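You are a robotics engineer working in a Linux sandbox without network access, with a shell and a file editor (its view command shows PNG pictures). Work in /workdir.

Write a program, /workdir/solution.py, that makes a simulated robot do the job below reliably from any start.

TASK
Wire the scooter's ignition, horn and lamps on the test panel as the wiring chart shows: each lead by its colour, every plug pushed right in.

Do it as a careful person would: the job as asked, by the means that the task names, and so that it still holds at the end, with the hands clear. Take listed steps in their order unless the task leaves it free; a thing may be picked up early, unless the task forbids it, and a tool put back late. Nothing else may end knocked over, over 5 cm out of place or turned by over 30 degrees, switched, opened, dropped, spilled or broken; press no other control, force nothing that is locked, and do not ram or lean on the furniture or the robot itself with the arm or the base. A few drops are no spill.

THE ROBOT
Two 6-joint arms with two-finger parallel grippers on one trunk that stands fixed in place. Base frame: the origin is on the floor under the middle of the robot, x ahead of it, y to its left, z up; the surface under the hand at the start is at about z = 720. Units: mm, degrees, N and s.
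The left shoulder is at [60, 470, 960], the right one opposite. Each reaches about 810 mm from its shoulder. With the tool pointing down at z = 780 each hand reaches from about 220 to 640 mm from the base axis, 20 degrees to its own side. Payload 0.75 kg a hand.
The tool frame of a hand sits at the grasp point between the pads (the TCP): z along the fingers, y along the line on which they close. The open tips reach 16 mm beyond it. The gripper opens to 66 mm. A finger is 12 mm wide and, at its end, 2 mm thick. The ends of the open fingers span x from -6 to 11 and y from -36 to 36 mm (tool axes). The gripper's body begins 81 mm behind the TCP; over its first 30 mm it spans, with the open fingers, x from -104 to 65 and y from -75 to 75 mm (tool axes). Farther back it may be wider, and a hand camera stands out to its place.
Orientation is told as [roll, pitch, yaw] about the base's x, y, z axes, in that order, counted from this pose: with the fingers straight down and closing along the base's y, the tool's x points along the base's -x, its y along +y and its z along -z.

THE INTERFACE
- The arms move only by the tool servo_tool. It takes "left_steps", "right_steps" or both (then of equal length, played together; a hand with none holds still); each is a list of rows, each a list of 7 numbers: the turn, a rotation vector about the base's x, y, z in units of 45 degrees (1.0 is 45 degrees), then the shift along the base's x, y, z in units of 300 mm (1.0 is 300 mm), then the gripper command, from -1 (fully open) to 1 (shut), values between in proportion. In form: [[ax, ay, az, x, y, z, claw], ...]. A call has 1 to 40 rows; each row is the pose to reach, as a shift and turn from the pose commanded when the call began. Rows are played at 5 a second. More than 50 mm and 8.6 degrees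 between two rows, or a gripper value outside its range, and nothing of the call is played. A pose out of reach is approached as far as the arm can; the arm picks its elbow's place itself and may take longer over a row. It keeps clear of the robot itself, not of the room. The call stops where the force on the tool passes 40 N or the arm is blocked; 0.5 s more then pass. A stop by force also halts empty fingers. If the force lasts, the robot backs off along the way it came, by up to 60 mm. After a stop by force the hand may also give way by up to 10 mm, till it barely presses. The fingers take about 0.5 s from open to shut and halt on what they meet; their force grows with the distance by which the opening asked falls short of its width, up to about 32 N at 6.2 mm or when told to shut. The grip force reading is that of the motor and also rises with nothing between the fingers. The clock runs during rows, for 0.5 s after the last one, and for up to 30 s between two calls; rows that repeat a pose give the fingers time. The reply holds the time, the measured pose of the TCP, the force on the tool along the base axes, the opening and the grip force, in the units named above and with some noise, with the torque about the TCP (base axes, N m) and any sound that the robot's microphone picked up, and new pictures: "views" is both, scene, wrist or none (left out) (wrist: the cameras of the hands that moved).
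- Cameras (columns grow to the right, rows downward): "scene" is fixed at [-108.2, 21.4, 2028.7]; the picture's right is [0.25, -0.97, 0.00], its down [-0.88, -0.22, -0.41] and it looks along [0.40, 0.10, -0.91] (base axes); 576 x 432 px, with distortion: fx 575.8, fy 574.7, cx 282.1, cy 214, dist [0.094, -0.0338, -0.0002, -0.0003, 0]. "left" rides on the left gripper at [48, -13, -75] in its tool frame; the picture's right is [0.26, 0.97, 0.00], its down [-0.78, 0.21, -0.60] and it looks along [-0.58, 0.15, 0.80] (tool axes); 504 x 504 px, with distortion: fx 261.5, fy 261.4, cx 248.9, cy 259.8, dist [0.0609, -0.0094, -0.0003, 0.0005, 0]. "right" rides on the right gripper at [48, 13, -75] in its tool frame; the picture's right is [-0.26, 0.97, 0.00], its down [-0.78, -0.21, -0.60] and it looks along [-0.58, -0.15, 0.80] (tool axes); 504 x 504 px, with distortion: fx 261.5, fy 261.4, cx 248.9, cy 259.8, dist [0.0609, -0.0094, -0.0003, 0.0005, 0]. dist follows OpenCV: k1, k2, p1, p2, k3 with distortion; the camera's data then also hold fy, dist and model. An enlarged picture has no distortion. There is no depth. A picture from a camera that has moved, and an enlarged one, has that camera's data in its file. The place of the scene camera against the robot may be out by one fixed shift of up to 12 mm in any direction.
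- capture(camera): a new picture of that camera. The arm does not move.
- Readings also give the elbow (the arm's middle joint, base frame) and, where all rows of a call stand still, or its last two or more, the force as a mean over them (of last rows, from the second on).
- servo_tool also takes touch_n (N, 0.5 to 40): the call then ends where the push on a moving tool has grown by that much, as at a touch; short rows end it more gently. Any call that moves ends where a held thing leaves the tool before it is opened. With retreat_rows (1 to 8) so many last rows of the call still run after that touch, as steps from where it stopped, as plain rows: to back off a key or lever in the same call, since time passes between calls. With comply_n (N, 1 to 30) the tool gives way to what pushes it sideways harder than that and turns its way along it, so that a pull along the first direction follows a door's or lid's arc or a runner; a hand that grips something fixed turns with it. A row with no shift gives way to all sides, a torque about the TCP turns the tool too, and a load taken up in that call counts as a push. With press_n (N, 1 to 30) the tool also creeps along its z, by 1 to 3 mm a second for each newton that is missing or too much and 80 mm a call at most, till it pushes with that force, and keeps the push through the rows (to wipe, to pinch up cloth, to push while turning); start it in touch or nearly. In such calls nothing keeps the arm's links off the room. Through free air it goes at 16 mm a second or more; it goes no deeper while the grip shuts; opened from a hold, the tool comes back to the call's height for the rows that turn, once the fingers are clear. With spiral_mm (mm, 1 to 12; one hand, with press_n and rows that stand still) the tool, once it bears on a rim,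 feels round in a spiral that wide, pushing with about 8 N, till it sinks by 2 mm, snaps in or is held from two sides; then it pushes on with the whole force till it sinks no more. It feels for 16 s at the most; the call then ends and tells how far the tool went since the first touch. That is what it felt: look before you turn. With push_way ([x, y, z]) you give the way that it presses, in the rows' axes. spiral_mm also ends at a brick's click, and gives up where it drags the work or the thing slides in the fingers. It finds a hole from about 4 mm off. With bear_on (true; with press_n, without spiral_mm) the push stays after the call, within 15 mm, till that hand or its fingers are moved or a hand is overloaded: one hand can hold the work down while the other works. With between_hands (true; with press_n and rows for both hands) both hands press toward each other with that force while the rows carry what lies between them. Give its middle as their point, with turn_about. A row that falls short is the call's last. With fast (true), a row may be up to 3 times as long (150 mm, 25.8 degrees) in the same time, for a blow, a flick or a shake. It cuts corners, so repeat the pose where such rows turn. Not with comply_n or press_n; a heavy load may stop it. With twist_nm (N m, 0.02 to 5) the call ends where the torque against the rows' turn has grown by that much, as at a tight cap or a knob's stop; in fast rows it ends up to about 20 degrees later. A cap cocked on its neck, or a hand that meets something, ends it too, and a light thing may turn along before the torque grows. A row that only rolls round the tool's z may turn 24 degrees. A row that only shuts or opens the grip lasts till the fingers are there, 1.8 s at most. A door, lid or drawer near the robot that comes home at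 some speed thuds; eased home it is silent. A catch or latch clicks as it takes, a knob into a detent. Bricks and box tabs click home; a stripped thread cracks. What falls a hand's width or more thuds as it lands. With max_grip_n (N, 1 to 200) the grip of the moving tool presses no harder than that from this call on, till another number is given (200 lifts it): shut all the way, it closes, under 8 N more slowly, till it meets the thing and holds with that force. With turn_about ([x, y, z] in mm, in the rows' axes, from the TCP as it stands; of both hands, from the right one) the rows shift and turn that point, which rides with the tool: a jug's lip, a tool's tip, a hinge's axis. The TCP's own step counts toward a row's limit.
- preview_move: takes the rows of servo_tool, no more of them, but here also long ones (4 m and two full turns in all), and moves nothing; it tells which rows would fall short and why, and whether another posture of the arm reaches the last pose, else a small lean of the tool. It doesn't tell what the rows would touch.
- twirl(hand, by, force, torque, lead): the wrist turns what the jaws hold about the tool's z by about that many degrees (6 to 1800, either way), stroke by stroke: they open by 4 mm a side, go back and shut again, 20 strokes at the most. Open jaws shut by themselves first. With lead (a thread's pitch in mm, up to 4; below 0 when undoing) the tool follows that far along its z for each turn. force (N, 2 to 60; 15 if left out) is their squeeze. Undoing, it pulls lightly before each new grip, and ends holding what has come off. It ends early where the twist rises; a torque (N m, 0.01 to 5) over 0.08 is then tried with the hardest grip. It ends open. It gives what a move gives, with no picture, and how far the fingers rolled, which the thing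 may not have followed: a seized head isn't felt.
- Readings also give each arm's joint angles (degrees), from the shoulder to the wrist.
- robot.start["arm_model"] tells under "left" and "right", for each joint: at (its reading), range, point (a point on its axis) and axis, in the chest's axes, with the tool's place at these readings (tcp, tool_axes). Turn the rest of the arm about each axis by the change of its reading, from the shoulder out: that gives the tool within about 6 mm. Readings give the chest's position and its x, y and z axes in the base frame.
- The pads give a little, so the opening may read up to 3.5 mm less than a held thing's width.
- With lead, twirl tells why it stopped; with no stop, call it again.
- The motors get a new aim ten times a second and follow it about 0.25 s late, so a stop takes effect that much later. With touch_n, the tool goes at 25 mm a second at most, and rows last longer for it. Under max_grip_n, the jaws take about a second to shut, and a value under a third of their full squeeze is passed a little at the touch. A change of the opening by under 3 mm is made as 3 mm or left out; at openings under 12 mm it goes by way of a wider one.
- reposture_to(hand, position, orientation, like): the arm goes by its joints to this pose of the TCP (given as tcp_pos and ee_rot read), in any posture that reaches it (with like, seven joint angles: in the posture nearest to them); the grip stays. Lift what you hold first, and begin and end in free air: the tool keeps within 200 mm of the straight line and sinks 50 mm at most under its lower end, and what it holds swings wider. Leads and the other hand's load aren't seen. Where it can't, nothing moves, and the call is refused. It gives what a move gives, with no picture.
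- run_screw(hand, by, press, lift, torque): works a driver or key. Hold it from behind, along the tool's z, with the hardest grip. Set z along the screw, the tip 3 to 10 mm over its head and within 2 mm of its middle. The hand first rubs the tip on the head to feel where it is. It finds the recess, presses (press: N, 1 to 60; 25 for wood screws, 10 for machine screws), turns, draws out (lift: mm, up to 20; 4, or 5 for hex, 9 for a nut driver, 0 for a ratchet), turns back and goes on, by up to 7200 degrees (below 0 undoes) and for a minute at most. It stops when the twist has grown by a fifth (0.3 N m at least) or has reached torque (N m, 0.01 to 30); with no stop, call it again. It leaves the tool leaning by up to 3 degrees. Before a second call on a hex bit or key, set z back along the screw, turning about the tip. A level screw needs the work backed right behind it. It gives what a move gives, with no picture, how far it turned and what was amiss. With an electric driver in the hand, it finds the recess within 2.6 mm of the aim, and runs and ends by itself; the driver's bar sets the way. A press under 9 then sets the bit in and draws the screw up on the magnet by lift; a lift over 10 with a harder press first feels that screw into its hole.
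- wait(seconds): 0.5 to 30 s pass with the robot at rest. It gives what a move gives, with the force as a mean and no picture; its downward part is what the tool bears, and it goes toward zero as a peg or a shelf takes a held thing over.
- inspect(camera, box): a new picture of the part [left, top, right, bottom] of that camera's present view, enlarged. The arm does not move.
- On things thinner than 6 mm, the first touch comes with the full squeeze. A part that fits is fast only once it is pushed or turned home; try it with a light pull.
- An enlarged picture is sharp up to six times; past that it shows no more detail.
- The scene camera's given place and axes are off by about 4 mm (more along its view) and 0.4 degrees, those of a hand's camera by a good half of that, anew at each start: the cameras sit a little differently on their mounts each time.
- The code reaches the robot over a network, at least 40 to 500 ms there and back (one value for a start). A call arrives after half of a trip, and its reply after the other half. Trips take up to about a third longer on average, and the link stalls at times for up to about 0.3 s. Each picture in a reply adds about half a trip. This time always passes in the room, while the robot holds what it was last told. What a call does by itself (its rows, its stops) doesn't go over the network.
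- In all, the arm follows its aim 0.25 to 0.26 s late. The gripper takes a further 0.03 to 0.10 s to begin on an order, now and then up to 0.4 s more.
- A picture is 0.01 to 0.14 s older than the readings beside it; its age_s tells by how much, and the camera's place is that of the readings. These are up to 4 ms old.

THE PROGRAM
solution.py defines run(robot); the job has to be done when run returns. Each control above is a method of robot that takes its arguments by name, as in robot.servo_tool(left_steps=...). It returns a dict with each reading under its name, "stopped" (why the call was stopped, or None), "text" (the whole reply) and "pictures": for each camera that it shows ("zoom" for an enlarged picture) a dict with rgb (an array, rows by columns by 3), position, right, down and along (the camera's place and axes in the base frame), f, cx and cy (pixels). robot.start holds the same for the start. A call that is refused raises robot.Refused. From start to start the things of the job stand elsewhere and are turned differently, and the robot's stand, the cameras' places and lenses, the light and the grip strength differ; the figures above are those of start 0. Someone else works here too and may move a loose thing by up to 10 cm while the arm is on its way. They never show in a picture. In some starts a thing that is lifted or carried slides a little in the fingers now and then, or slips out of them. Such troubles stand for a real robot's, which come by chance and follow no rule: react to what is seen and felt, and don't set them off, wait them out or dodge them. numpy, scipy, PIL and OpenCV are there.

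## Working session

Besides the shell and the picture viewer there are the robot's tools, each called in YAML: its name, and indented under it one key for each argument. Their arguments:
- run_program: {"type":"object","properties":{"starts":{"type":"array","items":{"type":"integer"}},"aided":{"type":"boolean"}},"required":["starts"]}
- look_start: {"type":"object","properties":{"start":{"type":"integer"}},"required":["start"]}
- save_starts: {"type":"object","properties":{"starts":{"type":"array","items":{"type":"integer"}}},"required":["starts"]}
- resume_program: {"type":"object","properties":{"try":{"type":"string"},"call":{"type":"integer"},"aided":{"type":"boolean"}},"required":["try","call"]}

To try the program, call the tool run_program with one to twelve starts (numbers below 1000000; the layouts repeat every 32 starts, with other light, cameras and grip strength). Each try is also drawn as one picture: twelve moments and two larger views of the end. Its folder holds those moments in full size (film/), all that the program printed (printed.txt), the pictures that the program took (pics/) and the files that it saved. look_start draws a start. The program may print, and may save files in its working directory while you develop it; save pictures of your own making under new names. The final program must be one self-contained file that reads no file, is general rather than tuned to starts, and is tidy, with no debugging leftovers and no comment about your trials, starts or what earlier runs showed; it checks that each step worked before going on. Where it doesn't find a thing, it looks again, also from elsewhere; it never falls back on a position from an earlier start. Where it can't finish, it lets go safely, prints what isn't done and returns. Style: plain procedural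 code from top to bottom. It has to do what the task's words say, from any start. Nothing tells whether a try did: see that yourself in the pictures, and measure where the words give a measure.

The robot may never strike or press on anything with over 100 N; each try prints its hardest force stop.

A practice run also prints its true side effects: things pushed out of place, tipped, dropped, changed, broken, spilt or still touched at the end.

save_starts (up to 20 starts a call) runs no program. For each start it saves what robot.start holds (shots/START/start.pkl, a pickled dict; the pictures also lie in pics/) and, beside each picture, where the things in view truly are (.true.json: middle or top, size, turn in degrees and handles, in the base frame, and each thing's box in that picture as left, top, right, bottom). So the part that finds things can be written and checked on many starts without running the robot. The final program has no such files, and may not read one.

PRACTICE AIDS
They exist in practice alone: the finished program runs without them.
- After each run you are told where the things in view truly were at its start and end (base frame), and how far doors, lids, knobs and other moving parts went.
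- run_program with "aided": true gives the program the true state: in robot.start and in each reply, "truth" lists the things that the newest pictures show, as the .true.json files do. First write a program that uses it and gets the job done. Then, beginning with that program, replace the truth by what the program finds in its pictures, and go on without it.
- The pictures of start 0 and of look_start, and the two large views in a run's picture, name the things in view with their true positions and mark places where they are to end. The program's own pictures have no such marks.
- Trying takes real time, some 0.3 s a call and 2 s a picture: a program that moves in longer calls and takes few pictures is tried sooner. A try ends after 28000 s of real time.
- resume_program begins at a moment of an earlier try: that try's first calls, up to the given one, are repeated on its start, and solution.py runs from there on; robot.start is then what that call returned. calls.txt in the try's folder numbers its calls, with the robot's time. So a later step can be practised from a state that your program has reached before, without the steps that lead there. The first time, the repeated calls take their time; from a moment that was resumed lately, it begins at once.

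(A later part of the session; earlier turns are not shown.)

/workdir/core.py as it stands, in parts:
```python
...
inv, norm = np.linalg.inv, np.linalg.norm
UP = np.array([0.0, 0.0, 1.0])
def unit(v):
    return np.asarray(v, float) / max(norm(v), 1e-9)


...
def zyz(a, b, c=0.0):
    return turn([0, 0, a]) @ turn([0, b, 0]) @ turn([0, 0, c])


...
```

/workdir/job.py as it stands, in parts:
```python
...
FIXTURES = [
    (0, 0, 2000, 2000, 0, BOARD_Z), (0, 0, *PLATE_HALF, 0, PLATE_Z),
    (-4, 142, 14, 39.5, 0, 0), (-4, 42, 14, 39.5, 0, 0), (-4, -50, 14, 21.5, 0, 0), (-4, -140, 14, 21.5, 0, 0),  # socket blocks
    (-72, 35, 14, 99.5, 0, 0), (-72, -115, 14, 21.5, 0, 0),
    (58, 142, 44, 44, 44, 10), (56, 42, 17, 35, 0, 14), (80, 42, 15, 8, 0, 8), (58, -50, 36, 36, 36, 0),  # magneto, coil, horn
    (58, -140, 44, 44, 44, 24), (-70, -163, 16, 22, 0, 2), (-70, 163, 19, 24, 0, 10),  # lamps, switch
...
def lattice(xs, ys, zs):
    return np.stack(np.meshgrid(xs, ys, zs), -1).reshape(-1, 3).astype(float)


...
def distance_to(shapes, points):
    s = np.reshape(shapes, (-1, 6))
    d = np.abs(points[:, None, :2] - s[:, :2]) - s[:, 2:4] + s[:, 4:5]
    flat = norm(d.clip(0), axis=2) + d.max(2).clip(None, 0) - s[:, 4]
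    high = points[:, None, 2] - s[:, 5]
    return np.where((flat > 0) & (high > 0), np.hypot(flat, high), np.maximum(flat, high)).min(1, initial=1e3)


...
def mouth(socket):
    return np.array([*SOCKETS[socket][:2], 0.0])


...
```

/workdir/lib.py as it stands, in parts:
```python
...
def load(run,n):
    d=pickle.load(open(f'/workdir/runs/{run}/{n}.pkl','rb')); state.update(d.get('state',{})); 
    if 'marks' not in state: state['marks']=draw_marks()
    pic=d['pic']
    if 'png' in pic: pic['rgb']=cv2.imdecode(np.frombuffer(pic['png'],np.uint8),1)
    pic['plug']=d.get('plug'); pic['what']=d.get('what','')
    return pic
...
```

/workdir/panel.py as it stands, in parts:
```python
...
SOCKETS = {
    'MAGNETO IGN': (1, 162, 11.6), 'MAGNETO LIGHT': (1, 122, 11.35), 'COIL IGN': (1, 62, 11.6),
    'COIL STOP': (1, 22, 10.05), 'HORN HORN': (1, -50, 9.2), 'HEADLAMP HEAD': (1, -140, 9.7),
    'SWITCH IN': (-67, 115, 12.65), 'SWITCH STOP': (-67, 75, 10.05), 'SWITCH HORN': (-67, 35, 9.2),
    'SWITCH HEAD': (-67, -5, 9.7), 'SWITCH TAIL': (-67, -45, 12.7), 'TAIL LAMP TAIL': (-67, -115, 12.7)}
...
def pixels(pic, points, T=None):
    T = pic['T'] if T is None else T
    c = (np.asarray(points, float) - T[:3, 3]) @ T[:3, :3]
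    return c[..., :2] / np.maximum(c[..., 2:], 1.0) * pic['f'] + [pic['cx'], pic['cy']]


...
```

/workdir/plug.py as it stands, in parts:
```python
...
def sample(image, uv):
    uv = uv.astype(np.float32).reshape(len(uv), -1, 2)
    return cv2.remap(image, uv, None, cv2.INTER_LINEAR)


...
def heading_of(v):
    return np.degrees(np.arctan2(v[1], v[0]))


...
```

View /workdir/tmp/a.png

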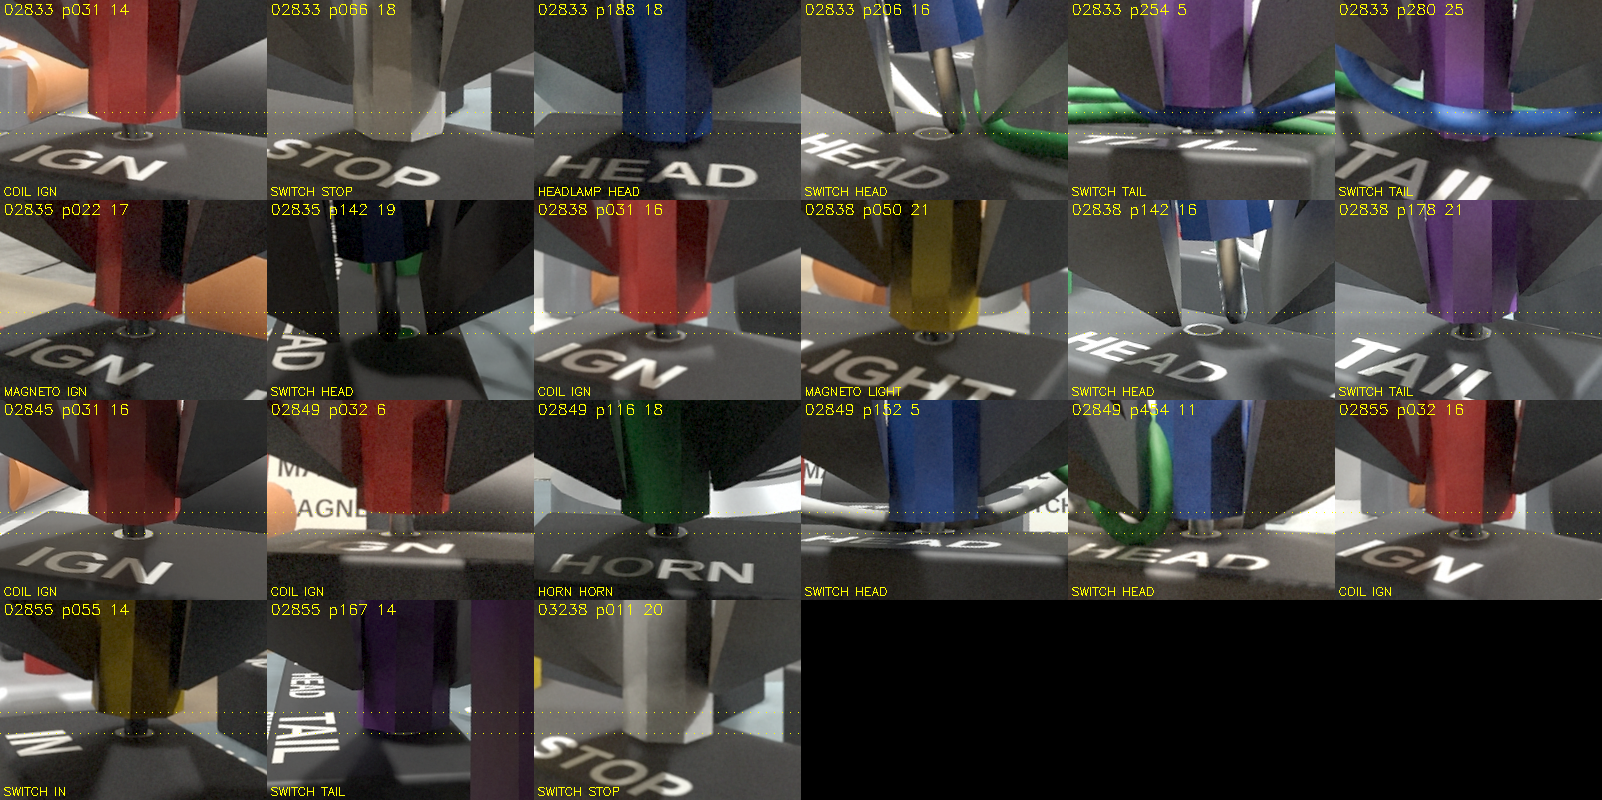

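View /workdir/tmp/b.png

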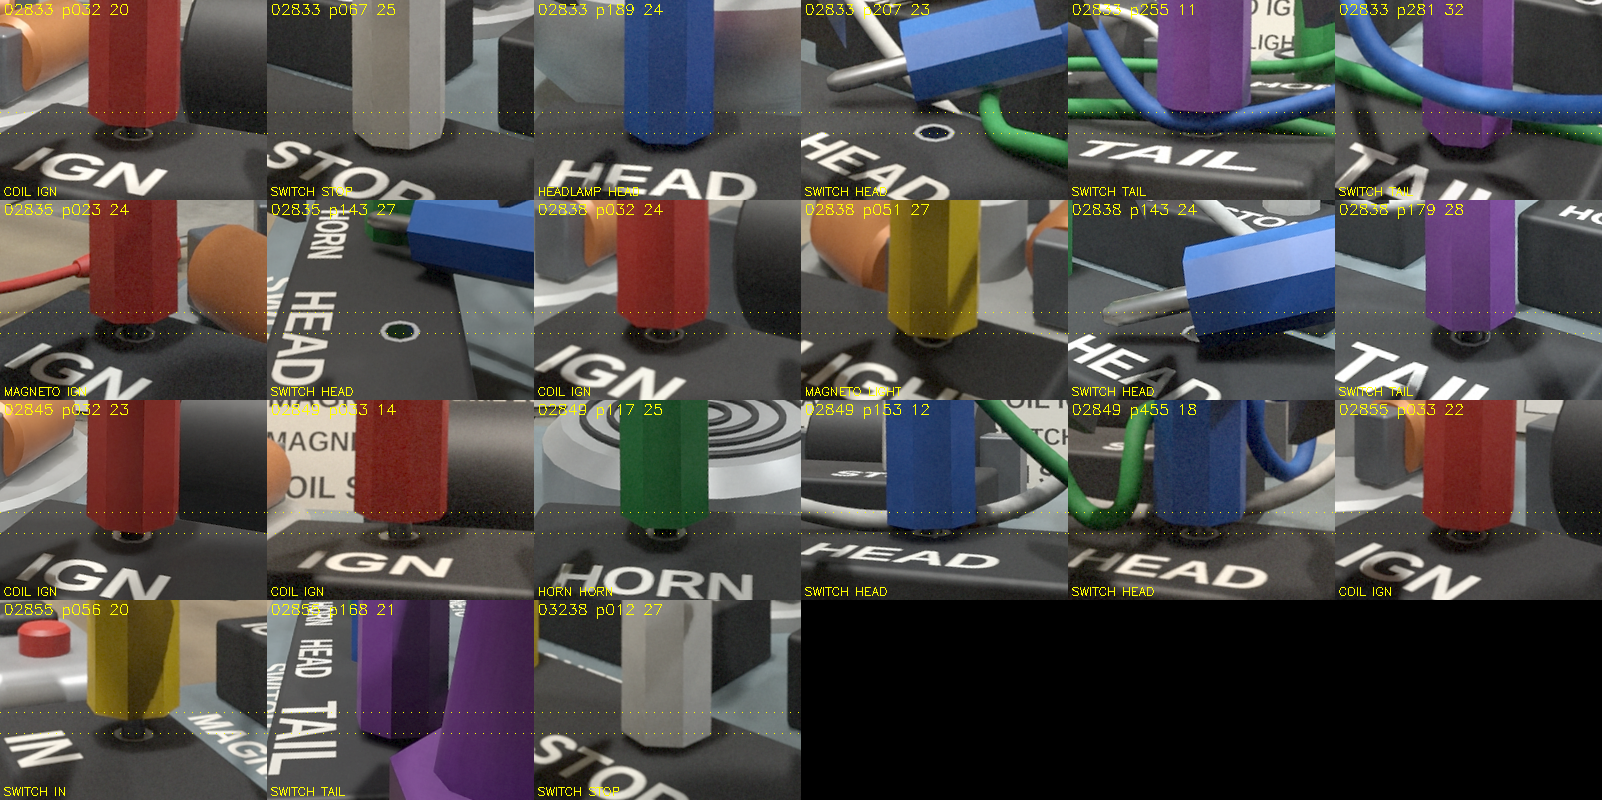

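```bash
cd /workdir && for r in 027_start5 027_start30 028_start35 028_start38 028_start55 028_start49 028_start45 028_start33; do echo == $r; grep -E " grasp |RESULT|LOST| rest | tow " runs/$r/printed.txt | sed -e 's/ |.*//' -e 's/  */ /g' | awk '{printf "%s; ", $0} /RESULT/{print ""}' | cut -c1-260 | head -13 | awk 'NR%2==0'; done; git diff 2>/dev/null | head -0; grep -n "^WIRING" -A6 job_v3.py
```

```text
== 027_start5
 135.2 l grasp 3.97 (24, 50, -12, 1.40) [100.7 229.0 -27.2] -17.94; RESULT red COIL IGN True; 
 262.1 l grasp 2.64 (32, 50, 24, 0) [-19.1 217.0 -21.5] 157.52; RESULT yellow SWITCH IN True; 
 372.7 l grasp 2.59 (32, 50, -12, 0) [-119.6 216.8 -22.6] 144.30; RESULT white COIL STOP True; 
 476.5 r grasp 15.63 (24, 75, -24, 1.40) [50.0 -209.7 -23.6] -144.31;  489.5 r rest 11.98 61 ([-150.0 -160.0 -28.5], 165.00); RESULT green SWITCH HORN True; 
 598.5 r grasp 11.41 (32, 105, 0, 0) [-20.5 -222.4 -27.8] -160.56;  615.8 r rest 7.31 50 ([45.0 -245.0 -28.5], 0.00); RESULT blue SWITCH HEAD True; 
 797.6 r grasp 8.50 (24, 50, -24, 1.40) [-88.1 -210.1 -22.5] -151.67; RESULT purple SWITCH TAIL True; 
== 027_start30
 112.8 l grasp 2.81 (32, 56, -12, 0) [98.6 230.3 -24.1] -16.42; RESULT red COIL IGN True; 
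 323.5 l grasp 2.26 (32, 56, 24, 0) [-16.6 215.2 -20.1] 161.14; RESULT yellow SWITCH IN True; 
 527.7 l grasp 8.27 (32, 61, -12, 0) [-111.2 237.2 -25.4] 135.41; RESULT white COIL STOP True; 
 639.5 r grasp 20.82 (24, 105, -12, 1.40) [48.8 -208.9 -24.3] -145.72;  654.4 r rest 13.98 50 ([-150.0 -160.0 -28.5], -15.00);  676.0 r rest 11.47 50 ([-150.0 -160.0 -28.5], 105.00);  699.3 r rest inf None None;  714.0 r grasp 11.32 (32, 61, 0, 0) [-147.5 -165
 861.0 r grasp 12.05 (32, 105, 0, 0) [-24.9 -222.0 -25.9] -98.79;  877.5 r rest 7.81 50 ([-150.0 -200.0 -28.5], 120.00);  899.3 r rest 9.09 50 ([-150.0 -160.0 -28.5], 105.00);  912.8 r rest 6.19 50 ([-150.0 -160.0 -28.5], 105.00);  935.1 r grasp 6.16 (32, 61, 
1042.0 r grasp 11.16 (32, 90, 0, 0) [-109.0 -223.7 -27.6] -154.89; 1057.9 r rest 5.24 50 ([-90.0 -245.0 -28.5], -30.00); RESULT purple SWITCH TAIL True; 
== 028_start35
 151.5 l grasp 4.39 (24, 50, -12, 1.40) [99.4 227.9 -27.2] -18.34; RESULT red COIL IGN True; 
 289.3 l grasp 2.04 (32, 50, 24, 0) [-18.8 216.8 -22.3] 159.44; RESULT yellow SWITCH IN True; 
 410.4 l grasp 2.80 (32, 50, -12, 0) [-118.2 216.3 -23.0] 143.45; RESULT white COIL STOP True; 
 530.7 r grasp 15.03 (24, 75, -24, 1.40) [52.5 -209.3 -24.0] -142.87;  546.8 r rest 10.64 61 ([-150.0 -160.0 -28.5], 165.00);  562.7 r rest inf None None;  575.5 r grasp 3.47 (32, 50, 0, 0) [-146.5 -159.0 -24.9] 177.62; RESULT green SWITCH HORN True; 
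 696.9 r grasp 9.30 (32, 56, -12, 0) [-20.5 -223.0 -27.3] -164.47;  714.2 r rest 6.11 50 ([-150.0 -240.0 -28.5], 165.00);  729.2 r rest 5.81 50 ([-150.0 -240.0 -28.5], 165.00);  800.5 r grasp 12.55 (21, 56, -24, 2.90) [-51.8 11.6 8.7] 143.49; RESULT blue SWITC
 958.1 r grasp 9.32 (24, 50, -24, 1.40) [-57.1 -208.8 -23.7] -136.90; RESULT purple SWITCH TAIL True; 
== 028_start38
 99.6 l grasp 4.63 (24, 50, -7, 1.40) [100.1 230.1 -27.5] -15.19; RESULT red COIL IGN True; 
 257.6 l grasp 2.45 (32, 50, 24, 0) [-16.9 214.6 -21.2] 160.14; RESULT yellow SWITCH IN True; 
 375.6 l grasp 2.11 (32, 50, 0, 0) [-115.3 213.2 -19.9] 145.02; RESULT white COIL STOP True; 
 488.0 r grasp 26.83 (24, 90, -12, 1.40) [49.5 -209.8 -24.2] -144.03;  502.0 r rest 12.81 None ([-150.0 -160.0 -28.5], -150.00);  518.3 l grasp 1.62 (32, 56, 0, 0) [-142.7 -155.1 -26.5] -161.50; RESULT green SWITCH HORN True; 
 615.3 r grasp 13.79 (32, 105, 0, 0) [-20.5 -222.6 -26.7] -163.89;  628.9 r rest 9.19 50 ([-150.0 -200.0 -28.5], 135.00);  644.6 r rest 7.98 50 ([-150.0 -200.0 -28.5], 120.00);  713.1 l grasp 3.41 (32, 50, 7, 0) [-60.5 -14.6 9.2] 127.66; RESULT blue SWITCH HEA
 821.7 r grasp 13.09 (32, 75, 0, 0) [-103.6 -228.4 -28.0] -147.47;  833.7 r rest 7.01 50 ([-90.0 -245.0 -28.5], -30.00); RESULT purple SWITCH TAIL True; 
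== 028_start55
 123.7 l grasp 3.67 (24, 50, -7, 1.40) [101.0 231.6 -27.9] -17.13; RESULT red COIL IGN True; 
 260.7 l grasp 2.91 (32, 50, 24, 0) [-19.4 216.3 -21.6] 160.86; RESULT yellow SWITCH IN True; 
 395.8 l grasp 2.50 (32, 50, -7, 0) [-118.5 215.1 -23.0] 145.91; RESULT white COIL STOP True; 
 496.1 r grasp 16.63 (24, 75, -24, 1.40) [51.3 -211.0 -23.7] -141.49;  510.8 r rest 13.91 None ([-150.0 -160.0 -28.5], -165.00);  534.3 l grasp 1.48 (32, 50, 7, 0) [-154.0 -159.0 -26.3] -162.20; RESULT green SWITCH HORN True; 
 645.0 r grasp 12.76 (32, 105, 0, 0) [-21.1 -222.5 -28.2] -160.84;  658.5 r rest 9.06 50 ([45.0 -245.0 -28.5], -0.00);  680.8 r rest 6.54 50 ([45.0 -245.0 -28.5], 0.00);  693.8 r rest 6.59 50 ([45.0 -245.0 -28.5], -0.00);  716.8 r rest 8.08 50 ([-150.0 -200.0 
 851.3 r grasp 10.95 (24, 56, -36, 1.40) [-81.7 -206.8 -23.3] -148.79; RESULT purple SWITCH TAIL True; 
== 028_start49
 125.1 l grasp 6.00 (24, 61, -12, 1.40) [99.9 229.4 -27.0] -16.81; RESULT red COIL IGN True; 
 267.6 l grasp 1.58 (32, 50, 24, 0) [-19.2 216.3 -21.9] 161.46; RESULT yellow SWITCH IN True; 
 423.5 l grasp 3.95 (32, 56, 36, 0) [-48.4 206.0 -18.6] 130.73; RESULT white COIL STOP True; 
 582.5 r grasp 14.58 (21, 90, -24, 2.90) [52.6 -207.8 -23.7] -143.41;  598.7 r rest 6.95 50 ([-150.0 -160.0 -28.5], -45.00); RESULT green SWITCH HORN True; 
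 714.3 r grasp 7.11 (32, 61, -12, 0) [-19.7 -219.6 -26.7] -166.04;  876.1 r grasp 1.65 (32, 50, 84, 0) [-67.9 -4.7 14.1] -6.03;  909.1 r LOST ;  914.8 r grasp 1.89 (32, 50, 144, 0) [-67.6 -4.8 15.5] -11.02;  937.4 r LOST ;  941.6 r grasp 1.69 (32, 50, -24, 0) 
1264.1 r grasp 4.50 (32, 61, 0, 0) [-84.0 -266.7 -29.3] 89.79; 1280.6 r LOST ; 1284.4 r grasp 1.92 (32, 56, 0, 0) [-131.3 -267.6 -28.0] 89.59; 1300.1 r LOST ; 1304.9 r grasp 4.56 (32, 61, 0, 0) [-83.9 -266.8 -29.2] 89.84; 1321.0 r LOST ; 1324.7 r grasp 1.93 (3
== 028_start45
 116.4 l grasp 4.60 (32, 50, -7, 0) [99.1 230.9 -26.4] -16.69; RESULT red COIL IGN True; 
 270.8 l grasp 3.95 (32, 61, 24, 0) [-18.0 214.7 -22.5] 161.82; RESULT yellow SWITCH IN True; 
 385.1 l grasp 1.48 (32, 50, 0, 0) [-118.5 211.3 -19.7] 139.35; RESULT white COIL STOP True; 
 742.6 l grasp 1.85 (32, 50, 108, 0) [1.2 -49.6 17.9] -77.67; 
== 028_start33
 105.6 l grasp 5.28 (24, 56, -7, 1.40) [100.0 229.2 -28.1] -16.32; RESULT red COIL IGN True; 
 235.2 l grasp 4.10 (32, 56, 24, 0) [-16.7 214.6 -22.9] 161.52; RESULT yellow SWITCH IN True; 
 385.3 l grasp 0.80 (32, 50, 7, 0) [-117.7 210.1 -19.8] 138.02; RESULT white COIL STOP False; 
RESULT green SWITCH HORN False; 
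 822.3 r grasp 15.77 (32, 105, 0, 0) [-24.2 -225.0 -25.4] -168.98;  836.3 r rest 11.47 50 ([-150.0 -240.0 -28.5], 120.00);  852.5 r rest 10.24 50 ([-150.0 -160.0 -28.5], 105.00);  865.2 r rest 9.57 50 ([-150.0 -160.0 -28.5], 105.00);  935.0 l grasp 9.11 (32, 9
1131.2 r grasp 12.98 (24, 61, -24, 1.40) [-99.2 -210.5 -25.4] -161.27; 1311.0 l grasp 2.20 (32, 50, -96, 0) [-67.4 -45.8 15.6] 93.85; RESULT purple SWITCH TAIL True; 
607:WIRING = [('red', 'MAGNETO IGN', 'COIL IGN', (60, 255)), ('yellow', 'MAGNETO LIGHT', 'SWITCH IN', (20, 255)),
608-          ('white', 'SWITCH STOP', 'COIL STOP', (-70, 255)), ('green', 'HORN HORN', 'SWITCH HORN', (110, -255)),
609-          ('blue', 'HEADLAMP HEAD', 'SWITCH HEAD', (20, -255)), ('purple', 'TAIL LAMP TAIL', 'SWITCH TAIL', (-70, -255))]
610-
611-
612-def find_panel():
613-    """Find the panel and learn both arms by it; if that fails, the arms are moved aside for another look."""
```

```bash
cd /workdir && sed -n 150,167p runs/028_start33/printed.txt | sed 's/  */ /g' | cut -c1-230; for r in 029_start38 030_start38 031_start38 032_start38; do echo == $r; grep -E " grasp |RESULT|LOST| rest | tow |STOP " runs/$r/printed.txt | sed -e 's/ |.*//' -e 's/  */ /g' | awk '{printf "%s; ", $0} /RESULT/{print ""}' | cut -c1-260; done; cat e18.py
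```

```text
 401.0 l held False [3.1 -0.1 14.2] 50.03 | -116 208 22 q -16 28 105 -4 55 30 g 12.7
 401.0 l insertion 0.10 20 | -116 208 22 q -16 28 105 -4 55 30 g 12.7
 409.2 l plug p076 white 0.36 0.42 [5.9 25.5 38.4] [-0.05 0.00 -1.00] | -4 21 59 q -47 45 81 63 55 -109 g 12.7
 409.2 l held False [3.1 -0.1 14.2] 50.03 | -4 21 59 q -47 45 81 63 55 -109 g 12.7
 412.1 l over p077 4 | -6 19 47 q -47 45 83 65 53 -112 g 12.7
 412.1 l plug p078 white 0.34 0.40 [2.8 22.2 31.9] [-0.16 -0.07 -0.98] | -6 19 47 q -47 45 83 65 53 -112 g 12.7
 412.1 l held False [3.1 -0.1 14.2] 50.03 | -6 19 47 q -47 45 83 65 53 -112 g 12.7
 421.7 l enter [3.5 -0.3 8.3] [3.4 -0.3 8.3] [2.5 -0.4 4.2] [-4.1 -3.3 -6.7] | -13 15 31 q -48 47 83 68 53 -113 g 13.0
 424.0 l pushed B 9 [-8.7 -9.7 -20.7] 29 | -19 13 17 q -48 49 83 66 53 -113 g 12.6
 424.9 l plug p079 white 0.16 0.36 [-4.3 20.3 5.3] [-0.25 -0.03 -0.97] | -20 14 18 q -48 49 83 66 53 -112 g 12.6
 424.9 l held False [3.1 -0.1 14.2] 50.03 | -20 14 18 q -48 49 83 66 53 -112 g 12.6
 428.8 l plug p080 white 0.64 0.27 [8.2 24.5 4.9] [-0.01 0.00 -1.00] | -42 15 6 q -50 48 85 63 54 -111 g 25.2
 428.8 l short None | -42 15 6 q -50 48 85 63 54 -111 g 25.2
 443.7 l overlook p081 [-8.1 15.0 -20.0] 36 | -38 34 158 q -32 28 77 -1 62 -2 g 66.0
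 443.7 l plug p082 white 0.99 0.89 [-5.3 49.5 9.6] [-0.86 0.49 -0.17] | -38 34 159 q -32 28 77 -1 62 -2 g 66.0
 443.7 l options ((inf, left)) | -38 34 159 q -32 28 77 -1 62 -2 g 66.0
RESULT white COIL STOP False
 443.7 l scene p083 | -38 34 159 q -32 28 77 -1 62 -2 g 66.0
== 029_start38
 55.1 r grasp 7.72 (32, 50, 0, 0) [61.4 -252.3 -28.8] 90.17; 
== 030_start38
 55.1 r grasp 7.66 (32, 50, 0, 0) [61.5 -252.3 -28.8] 90.11; RESULT True; 
 145.1 l grasp 3.59 (24, 56, -12, 1.40) [-126.3 -32.0 -24.6] 118.26; RESULT True; 
== 031_start38
 320.6 l grasp 0.89 (32, 50, 0, 0) [-69.1 252.9 -27.4] -90.06; RESULT white COIL STOP True True; 
dumped COIL_STOP at 383.0;  390.2 l grasp 1.43 (32, 50, -36, 0) [-127.0 63.7 -20.1] 152.94; RESULT white SWITCH STOP True True; 
dumped SWITCH_STOP at 435.6;  445.3 r grasp 7.77 (32, 50, 0, 0) [62.2 -252.5 -28.8] 90.17;  513.9 r STOP [-2.5 -3.2 0.4] stopped in row 4 (right hand): the force on the tool passed its limit at 49 N (the readings are from; RESULT green HORN HORN True True; 
 554.2 l grasp 4.14 (24, 56, -12, 1.40) [-129.8 -22.3 -26.4] 131.36; RESULT green SWITCH HORN True True; 
== 032_start38
 320.5 l grasp 1.00 (32, 50, 0, 0) [-117.1 252.7 -27.8] -90.23; RESULT white SWITCH STOP True True; 
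dumped SWITCH_STOP at 384.0;  392.1 l grasp 3.69 (32, 56, 24, 0) [-37.1 210.4 -19.1] 108.64; RESULT white COIL STOP True True; 
dumped COIL_STOP at 448.5;  460.3 r grasp 7.73 (32, 50, 0, 0) [62.3 -252.4 -28.6] 90.12; RESULT green HORN HORN True True; 
 528.6 l grasp 3.94 (32, 56, -12, 0) [-128.1 -42.3 -26.2] 149.26; RESULT green SWITCH HORN True True; 
 586.7 r grasp 2.47 (32, 56, 0, 0) [-27.8 -252.3 -28.0] 90.11; RESULT blue HEADLAMP HEAD True True; 
 666.0 r grasp 18.38 (21, 90, -24, 2.90) [34.5 -208.0 -23.0] -147.57;  682.7 r rest 8.69 ([-150.0 -200.0 -28.5], -128.33);  700.9 l grasp 1.33 (32, 56, 12, 0) [-134.7 -197.2 -24.6] -151.75; RESULT blue SWITCH HEAD True True; 


def run(robot):
    restore(robot, DATA)
    state['home'] = {s: True for s in state['seated']}; state['watch'] = True
    for colour, _, place, _ in WIRING[2:]: state['last seen'][colour] = np.array([*place, BOARD_Z])
    for colour, socket, hang in open_jobs()[:6]:
        print('RESULT', colour, socket, connect(colour, socket, hang), state['home'].get(socket)); scene((-20, 0, 30), 300); dump(socket.replace(' ', '_'))
    park(state['at work'])
    scene((-20, 0, 30), 300)
```

```bash
cd /workdir && cat > t32.py <<'EOF'
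import sys,re
exec(open('/workdir/lib.py').read())
def foot(pic, socket):
    eye = pic['T'][:3, 3]
    side = unit(np.cross(UP, mouth(socket) - eye))
    out=[]
    floor = sample(pic['rgb'], pixels(pic, [mouth(socket) + 8.5 * zyz(heading_of(eye - mouth(socket)) + a, 90)[:, 2] for a in range(-70, 71, 10)])).max(2)
    dark=np.median(floor)
    for s in (-1,1):
        points = np.array([mouth(socket) + s*a * side + z * UP for a, z, _ in lattice(np.arange(8.2, 11.5, 0.5), np.arange(0.8, 3, 0.4), 0)])
        behind = eye + (points - eye) * eye[2] / (eye[2] - points[:, 2:])
        points = points[distance_to(FIXTURES[2:8], behind - 5*UP) < -1]
        if len(points)<6: out.append((len(points),0,0)); continue
        rgb = sample(cv2.GaussianBlur(pic['rgb'],(0,0),1.5), pixels(pic, points))[:,0].astype(float)
        out.append((len(points), np.percentile(rgb.max(1),75), np.percentile(np.ptp(rgb,axis=1),75)))
    return dark,out
for run in sys.argv[1:]:
    L=open(f'/workdir/runs/{run}/printed.txt').read().split('\n')
    for i,l in enumerate(L):
        if ' pushed ' in l and re.search(r'pushed +\w 3 ',l):
            nxt=L[i+1:i+6]
            k=[j for j,a in enumerate(nxt) if ' short ' in a]
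            if not k or 'None' in nxt[k[0]]: continue
            m=[re.search(r' (p\d\d\d)',a) for a in nxt[:k[0]]]; m=[a.group(1) for a in m if a][-1:]
            pic=load(run,m[0]); hand='left' if l.split()[1]=='l' else 'right'
            p=pic['plug'][:3,3]
            sock=min(SOCKETS,key=lambda s:norm(mouth(s)[:2]-p[:2]))
            d,o=foot(pic,sock)
            print(run[:3],run[-2:],m[0],'%-14s'%sock,'snap' if '*' in l else '----',nxt[k[0]].split()[3],'dark %3d'%d,*['(%d %3d %3d)'%a for a in o], 'ratio %.1f'%(max(a[1] for a in o)/(d+5)))
EOF
python3 t32.py 028_start33 028_start35 028_start38 028_start45 028_start49 028_start55 031_start38 032_start38
```

```text
028 33 p021 MAGNETO IGN    snap -0.35 dark  12 (14  30   3) (42  26   2) ratio 1.8
028 33 p032 COIL IGN       ---- 3.53 dark  36 (16  36   3) (42  41   4) ratio 1.0
028 33 p044 MAGNETO LIGHT  snap -0.26 dark  11 (26  30   5) (42  22   4) ratio 1.9
028 33 p054 SWITCH IN      snap -0.27 dark  30 (12  33   5) (42  31   3) ratio 0.9
028 33 p067 SWITCH STOP    ---- 1.25 dark  31 (14  35   2) (42  31   4) ratio 1.0
028 33 p154 HORN HORN      snap 0.08 dark  27 (21  90   3) (21  34  27) ratio 2.8
028 33 p189 HEADLAMP HEAD  ---- 1.78 dark  34 (40  27   1) (42  38   2) ratio 1.0
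028 33 p232 SWITCH HEAD    snap -0.49 dark  42 (9 103  69) (42  47   4) ratio 2.2
028 33 p243 TAIL LAMP TAIL snap 0.16 dark  37 (17  41   2) (42  47   4) ratio 1.1
028 33 p255 SWITCH TAIL    ---- 4.67 dark  41 (7  10   7) (28  37   4) ratio 0.8
028 33 p281 SWITCH TAIL    ---- 2.46 dark  33 (29  27  19) (42  44   2) ratio 1.2
028 35 p023 MAGNETO IGN    ---- 4.43 dark  26 (12  27   1) (42  27   2) ratio 0.9
028 35 p034 COIL IGN       snap -0.41 dark  27 (12  29   2) (42  29   1) ratio 0.9
028 35 p051 MAGNETO LIGHT  snap -0.40 dark  20 (23  54   2) (42  31   1) ratio 2.2
028 35 p061 SWITCH IN      snap -0.47 dark  28 (0   0   0) (42  37   1) ratio 1.1
028 35 p072 SWITCH STOP    snap -0.59 dark  31 (0   0   0) (42  36   1) ratio 1.0
028 35 p088 COIL STOP      snap -0.56 dark  29 (10   9   1) (42  35   1) ratio 1.0
028 35 p099 HORN HORN      snap -0.51 dark  27 (25  37   4) (42  37   4) ratio 1.2
028 35 p116 SWITCH HORN    snap -0.23 dark  23 (0   0   0) (42  33   3) ratio 1.2
028 35 p127 HEADLAMP HEAD  snap -0.05 dark  25 (30  19   1) (42  29   2) ratio 1.0
028 35 p152 SWITCH HEAD    snap -0.29 dark  18 (0   0   0) (42  26   1) ratio 1.1
028 35 p163 TAIL LAMP TAIL snap 1.06 dark  46 (0   0   0) (42 192  13) ratio 3.8
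028 35 p174 SWITCH TAIL    snap -0.23 dark  28 (0   0   0) (42 123  16) ratio 3.7
028 38 p021 MAGNETO IGN    snap -0.33 dark  34 (2   0   0) (42  36   3) ratio 0.9
028 38 p032 COIL IGN       ---- 3.82 dark  34 (14  35   2) (42  35   2) ratio 0.9
028 38 p051 MAGNETO LIGHT  ---- 2.93 dark  15 (21  86   6) (42  32   3) ratio 4.3
028 38 p066 SWITCH IN      snap -0.14 dark  36 (0   0   0) (42  44   5) ratio 1.1
028 38 p078 SWITCH STOP    snap -0.00 dark  34 (14  39   2) (42  36   3) ratio 1.0
028 38 p089 COIL STOP      snap -0.25 dark  39 (16  37   1) (42  36   2) ratio 0.9
028 38 p100 HORN HORN      snap -0.16 dark  35 (9  43   4) (42  43   3) ratio 1.1
028 38 p116 SWITCH HORN    snap -0.16 dark  41 (2   0   0) (42  46   5) ratio 1.0
028 38 p127 HEADLAMP HEAD  snap -0.10 dark  35 (23  31   6) (42  41   5) ratio 1.0
028 38 p154 SWITCH HEAD    snap -0.23 dark  35 (9  39   4) (42  34   2) ratio 1.0
028 38 p165 TAIL LAMP TAIL snap -0.33 dark  45 (3   0   0) (42  51   4) ratio 1.0
028 38 p179 SWITCH TAIL    ---- 4.16 dark  44 (21  51   7) (42  48   4) ratio 1.0
028 45 p021 MAGNETO IGN    snap -0.56 dark  14 (14  23   3) (42  27   1) ratio 1.4
028 45 p032 COIL IGN       ---- 3.21 dark  24 (24  29   2) (42  39   3) ratio 1.3
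028 45 p044 MAGNETO LIGHT  snap -0.34 dark  15 (24  27   4) (42  29   3) ratio 1.4
028 45 p054 SWITCH IN      snap -0.32 dark  34 (1   0   0) (39  33   3) ratio 0.8
028 45 p066 SWITCH STOP    snap -0.37 dark  31 (13  64   6) (42  34   3) ratio 1.8
028 45 p077 COIL STOP      snap -0.59 dark  68 (11   9   1) (42  36   3) ratio 0.5
028 49 p022 MAGNETO IGN    snap -0.59 dark  21 (12  34   8) (42  29   6) ratio 1.3
028 49 p033 COIL IGN       ---- 3.42 dark  31 (14  24   6) (33 109  10) ratio 3.0
028 49 p045 MAGNETO LIGHT  snap -0.53 dark  23 (23 115  20) (42  33   7) ratio 4.1
028 49 p055 SWITCH IN      snap -0.74 dark  33 (14  22   6) (42  35   7) ratio 0.9
028 49 p081 SWITCH STOP    snap -0.30 dark  31 (9  47   4) (42  32   8) ratio 1.3
028 49 p105 COIL STOP      snap 0.06 dark  35 (20  26   6) (42  37   7) ratio 0.9
028 49 p117 HORN HORN      ---- 3.87 dark  22 (42  33   1) (42  33   1) ratio 1.2
028 49 p131 SWITCH HORN    snap 0.17 dark  18 (30  28   4) (42  31   1) ratio 1.3
028 49 p142 HEADLAMP HEAD  snap 0.11 dark  34 (35  28   2) (40  33   2) ratio 0.8
028 49 p153 SWITCH HEAD    ---- 2.19 dark  31 (7  55   7) (29  92   6) ratio 2.6
028 49 p455 SWITCH HEAD    ---- 3.37 dark  33 (18  51   4) (42  16   6) ratio 1.3
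028 55 p022 MAGNETO IGN    snap -0.36 dark  28 (0   0   0) (42  34   2) ratio 1.0
028 55 p033 COIL IGN       ---- 3.28 dark  29 (9  28   2) (42  29   2) ratio 0.9
028 55 p045 MAGNETO LIGHT  snap -0.32 dark  20 (14  30   5) (42  29   2) ratio 1.2
028 55 p056 SWITCH IN      ---- 4.35 dark  30 (0   0   0) (42  39   3) ratio 1.1
028 55 p071 SWITCH STOP    snap -0.13 dark  33 (0   0   0) (42  43   7) ratio 1.1
028 55 p082 COIL STOP      snap 0.21 dark  31 (6  29   2) (42  35   3) ratio 1.0
028 55 p093 HORN HORN      snap -0.20 dark  34 (30  40   2) (42  34   2) ratio 1.0
028 55 p110 SWITCH HORN    snap -0.06 dark  25 (0   0   0) (42  37   2) ratio 1.3
028 55 p121 HEADLAMP HEAD  snap -0.32 dark  32 (26  28   3) (42  34   0) ratio 0.9
028 55 p144 SWITCH HEAD    snap -0.33 dark  26 (0   0   0) (42  81   5) ratio 2.6
028 55 p155 TAIL LAMP TAIL snap -0.00 dark  19 (0   0   0) (42 121   9) ratio 5.1
028 55 p168 SWITCH TAIL    ---- 1.92 dark  55 (0   0   0) (42 143  11) ratio 2.4
031 38 p016 COIL STOP      snap -0.55 dark  33 (14  22   2) (42  32   2) ratio 0.8
031 38 p028 SWITCH STOP    snap 0.20 dark  19 (14  32   1) (42  32   3) ratio 1.3
031 38 p044 HORN HORN      snap 0.38 dark  34 (10  36   3) (42  38   3) ratio 1.0
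031 38 p056 SWITCH HORN    snap -0.36 dark  34 (0   0   0) (42  44   4) ratio 1.1
032 38 p012 SWITCH STOP    ---- 1.64 dark  30 (9  26   2) (42  28   3) ratio 0.8
032 38 p028 COIL STOP      snap -0.33 dark  32 (13  22   1) (42  31   2) ratio 0.8
032 38 p039 HORN HORN      snap -0.95 dark  31 (16  46   4) (42  39   3) ratio 1.3
032 38 p050 SWITCH HORN    snap -0.46 dark  44 (10  29   4) (42  43   3) ratio 0.9
032 38 p061 HEADLAMP HEAD  snap 0.61 dark  24 (24  31   6) (42  37   4) ratio 1.3
032 38 p080 SWITCH HEAD    snap -0.00 dark  36 (0   0   0) (42  46   3) ratio 1.1
```

```bash
cd /workdir && cat > t33.py <<'EOF'
import sys,re
for run in sys.argv[1:]:
    out=''
    for l in open(f'/workdir/runs/{run}/printed.txt'):
        if ' pushed ' in l:
            tail=re.search(r'pushed +(\w )?12 ',l)
            f=re.findall(r' (\d+) \[[^\]]*\] -?\d+ (\*?)',l)
            s=[a for a,b in f if b]
            out+=(' T' if tail else ' B')+(s[0]+'*' if s else '-')
        elif ' short ' in l: out+='(%s)'%l.split()[3]
        elif l.startswith('RESULT'):
            if ' T' in out: print(run,l.strip()[7:],out)
            out=''
    if out: print(run,'end',out)
EOF
python3 t33.py 027_start5 027_start30 028_start33 028_start35 028_start38 028_start45 028_start49 028_start55 031_start38 032_start38
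```

```text
027_start5 red MAGNETO IGN True  B-(3.99) T12*(-0.63)
027_start5 red COIL IGN True  B-(3.88) T17*(-0.49)
027_start5 blue SWITCH HEAD True  B- B22*(2.19) T-(-0.04)
027_start30 red COIL IGN True  B-(2.26) T22*(0.67)
027_start30 yellow MAGNETO LIGHT True  B-(3.62) T-(1.73) T-(1.08) T22*(0.05)
028_start33 red COIL IGN True  B-(3.53) T27*(0.02)
028_start33 white SWITCH STOP True  B-(1.25) T17*(0.60) T-(-0.45)
028_start33 blue HEADLAMP HEAD True  B-(1.78) T22*(0.01)
028_start33 purple SWITCH TAIL True  B-(4.67) T-(2.54) T-(2.71) T-(2.50) T-(2.96) B-(2.46) T27*(0.56) T-(0.44)
028_start33 white COIL STOP False (0.93) T-(None) T-(-1.34)(1.81) T-(0.78) T-(1.57) T-(1.13) T-(1.47)
028_start35 red MAGNETO IGN True  B-(4.43) T12*(-0.36)
028_start35 purple TAIL LAMP TAIL True  B20*(1.06) T-(-0.57)
028_start35 end (-0.15)
028_start38 red COIL IGN True  B-(3.82) T22*(-0.58)
028_start38 yellow MAGNETO LIGHT True  B-(2.93) T17*(-0.76)
028_start38 purple SWITCH TAIL True  B-(4.16) T27*(-0.74)
028_start45 red COIL IGN True  B-(3.21) T27*(-0.23)
028_start49 red COIL IGN True  B-(3.42) T25*(0.52)
028_start49 green HORN HORN True  B-(3.87) T-(3.43) T22*(-0.22)
028_start49 blue SWITCH HEAD False  B-(2.19) T-(1.91) T-(1.59) T28*(1.21) T-(1.16) B- B- B- B-
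028_start49 blue SWITCH HEAD True  B-(3.37) T25*(0.56) T-(0.64)
028_start55 red COIL IGN True  B-(3.28) T22*(-0.62)
028_start55 yellow SWITCH IN True  B-(4.35) T17*(-0.31)
028_start55 purple SWITCH TAIL True  B-(1.92) T12*(1.22) T-(-0.16)
028_start55 end (-0.14)
031_start38 green HORN HORN True True  B20*(0.38) T-(-0.72)
032_start38 white SWITCH STOP True True  B-(1.64) T12*(0.05)
032_start38 blue HEADLAMP HEAD True True  B22*(0.61) T-(-0.56)
```

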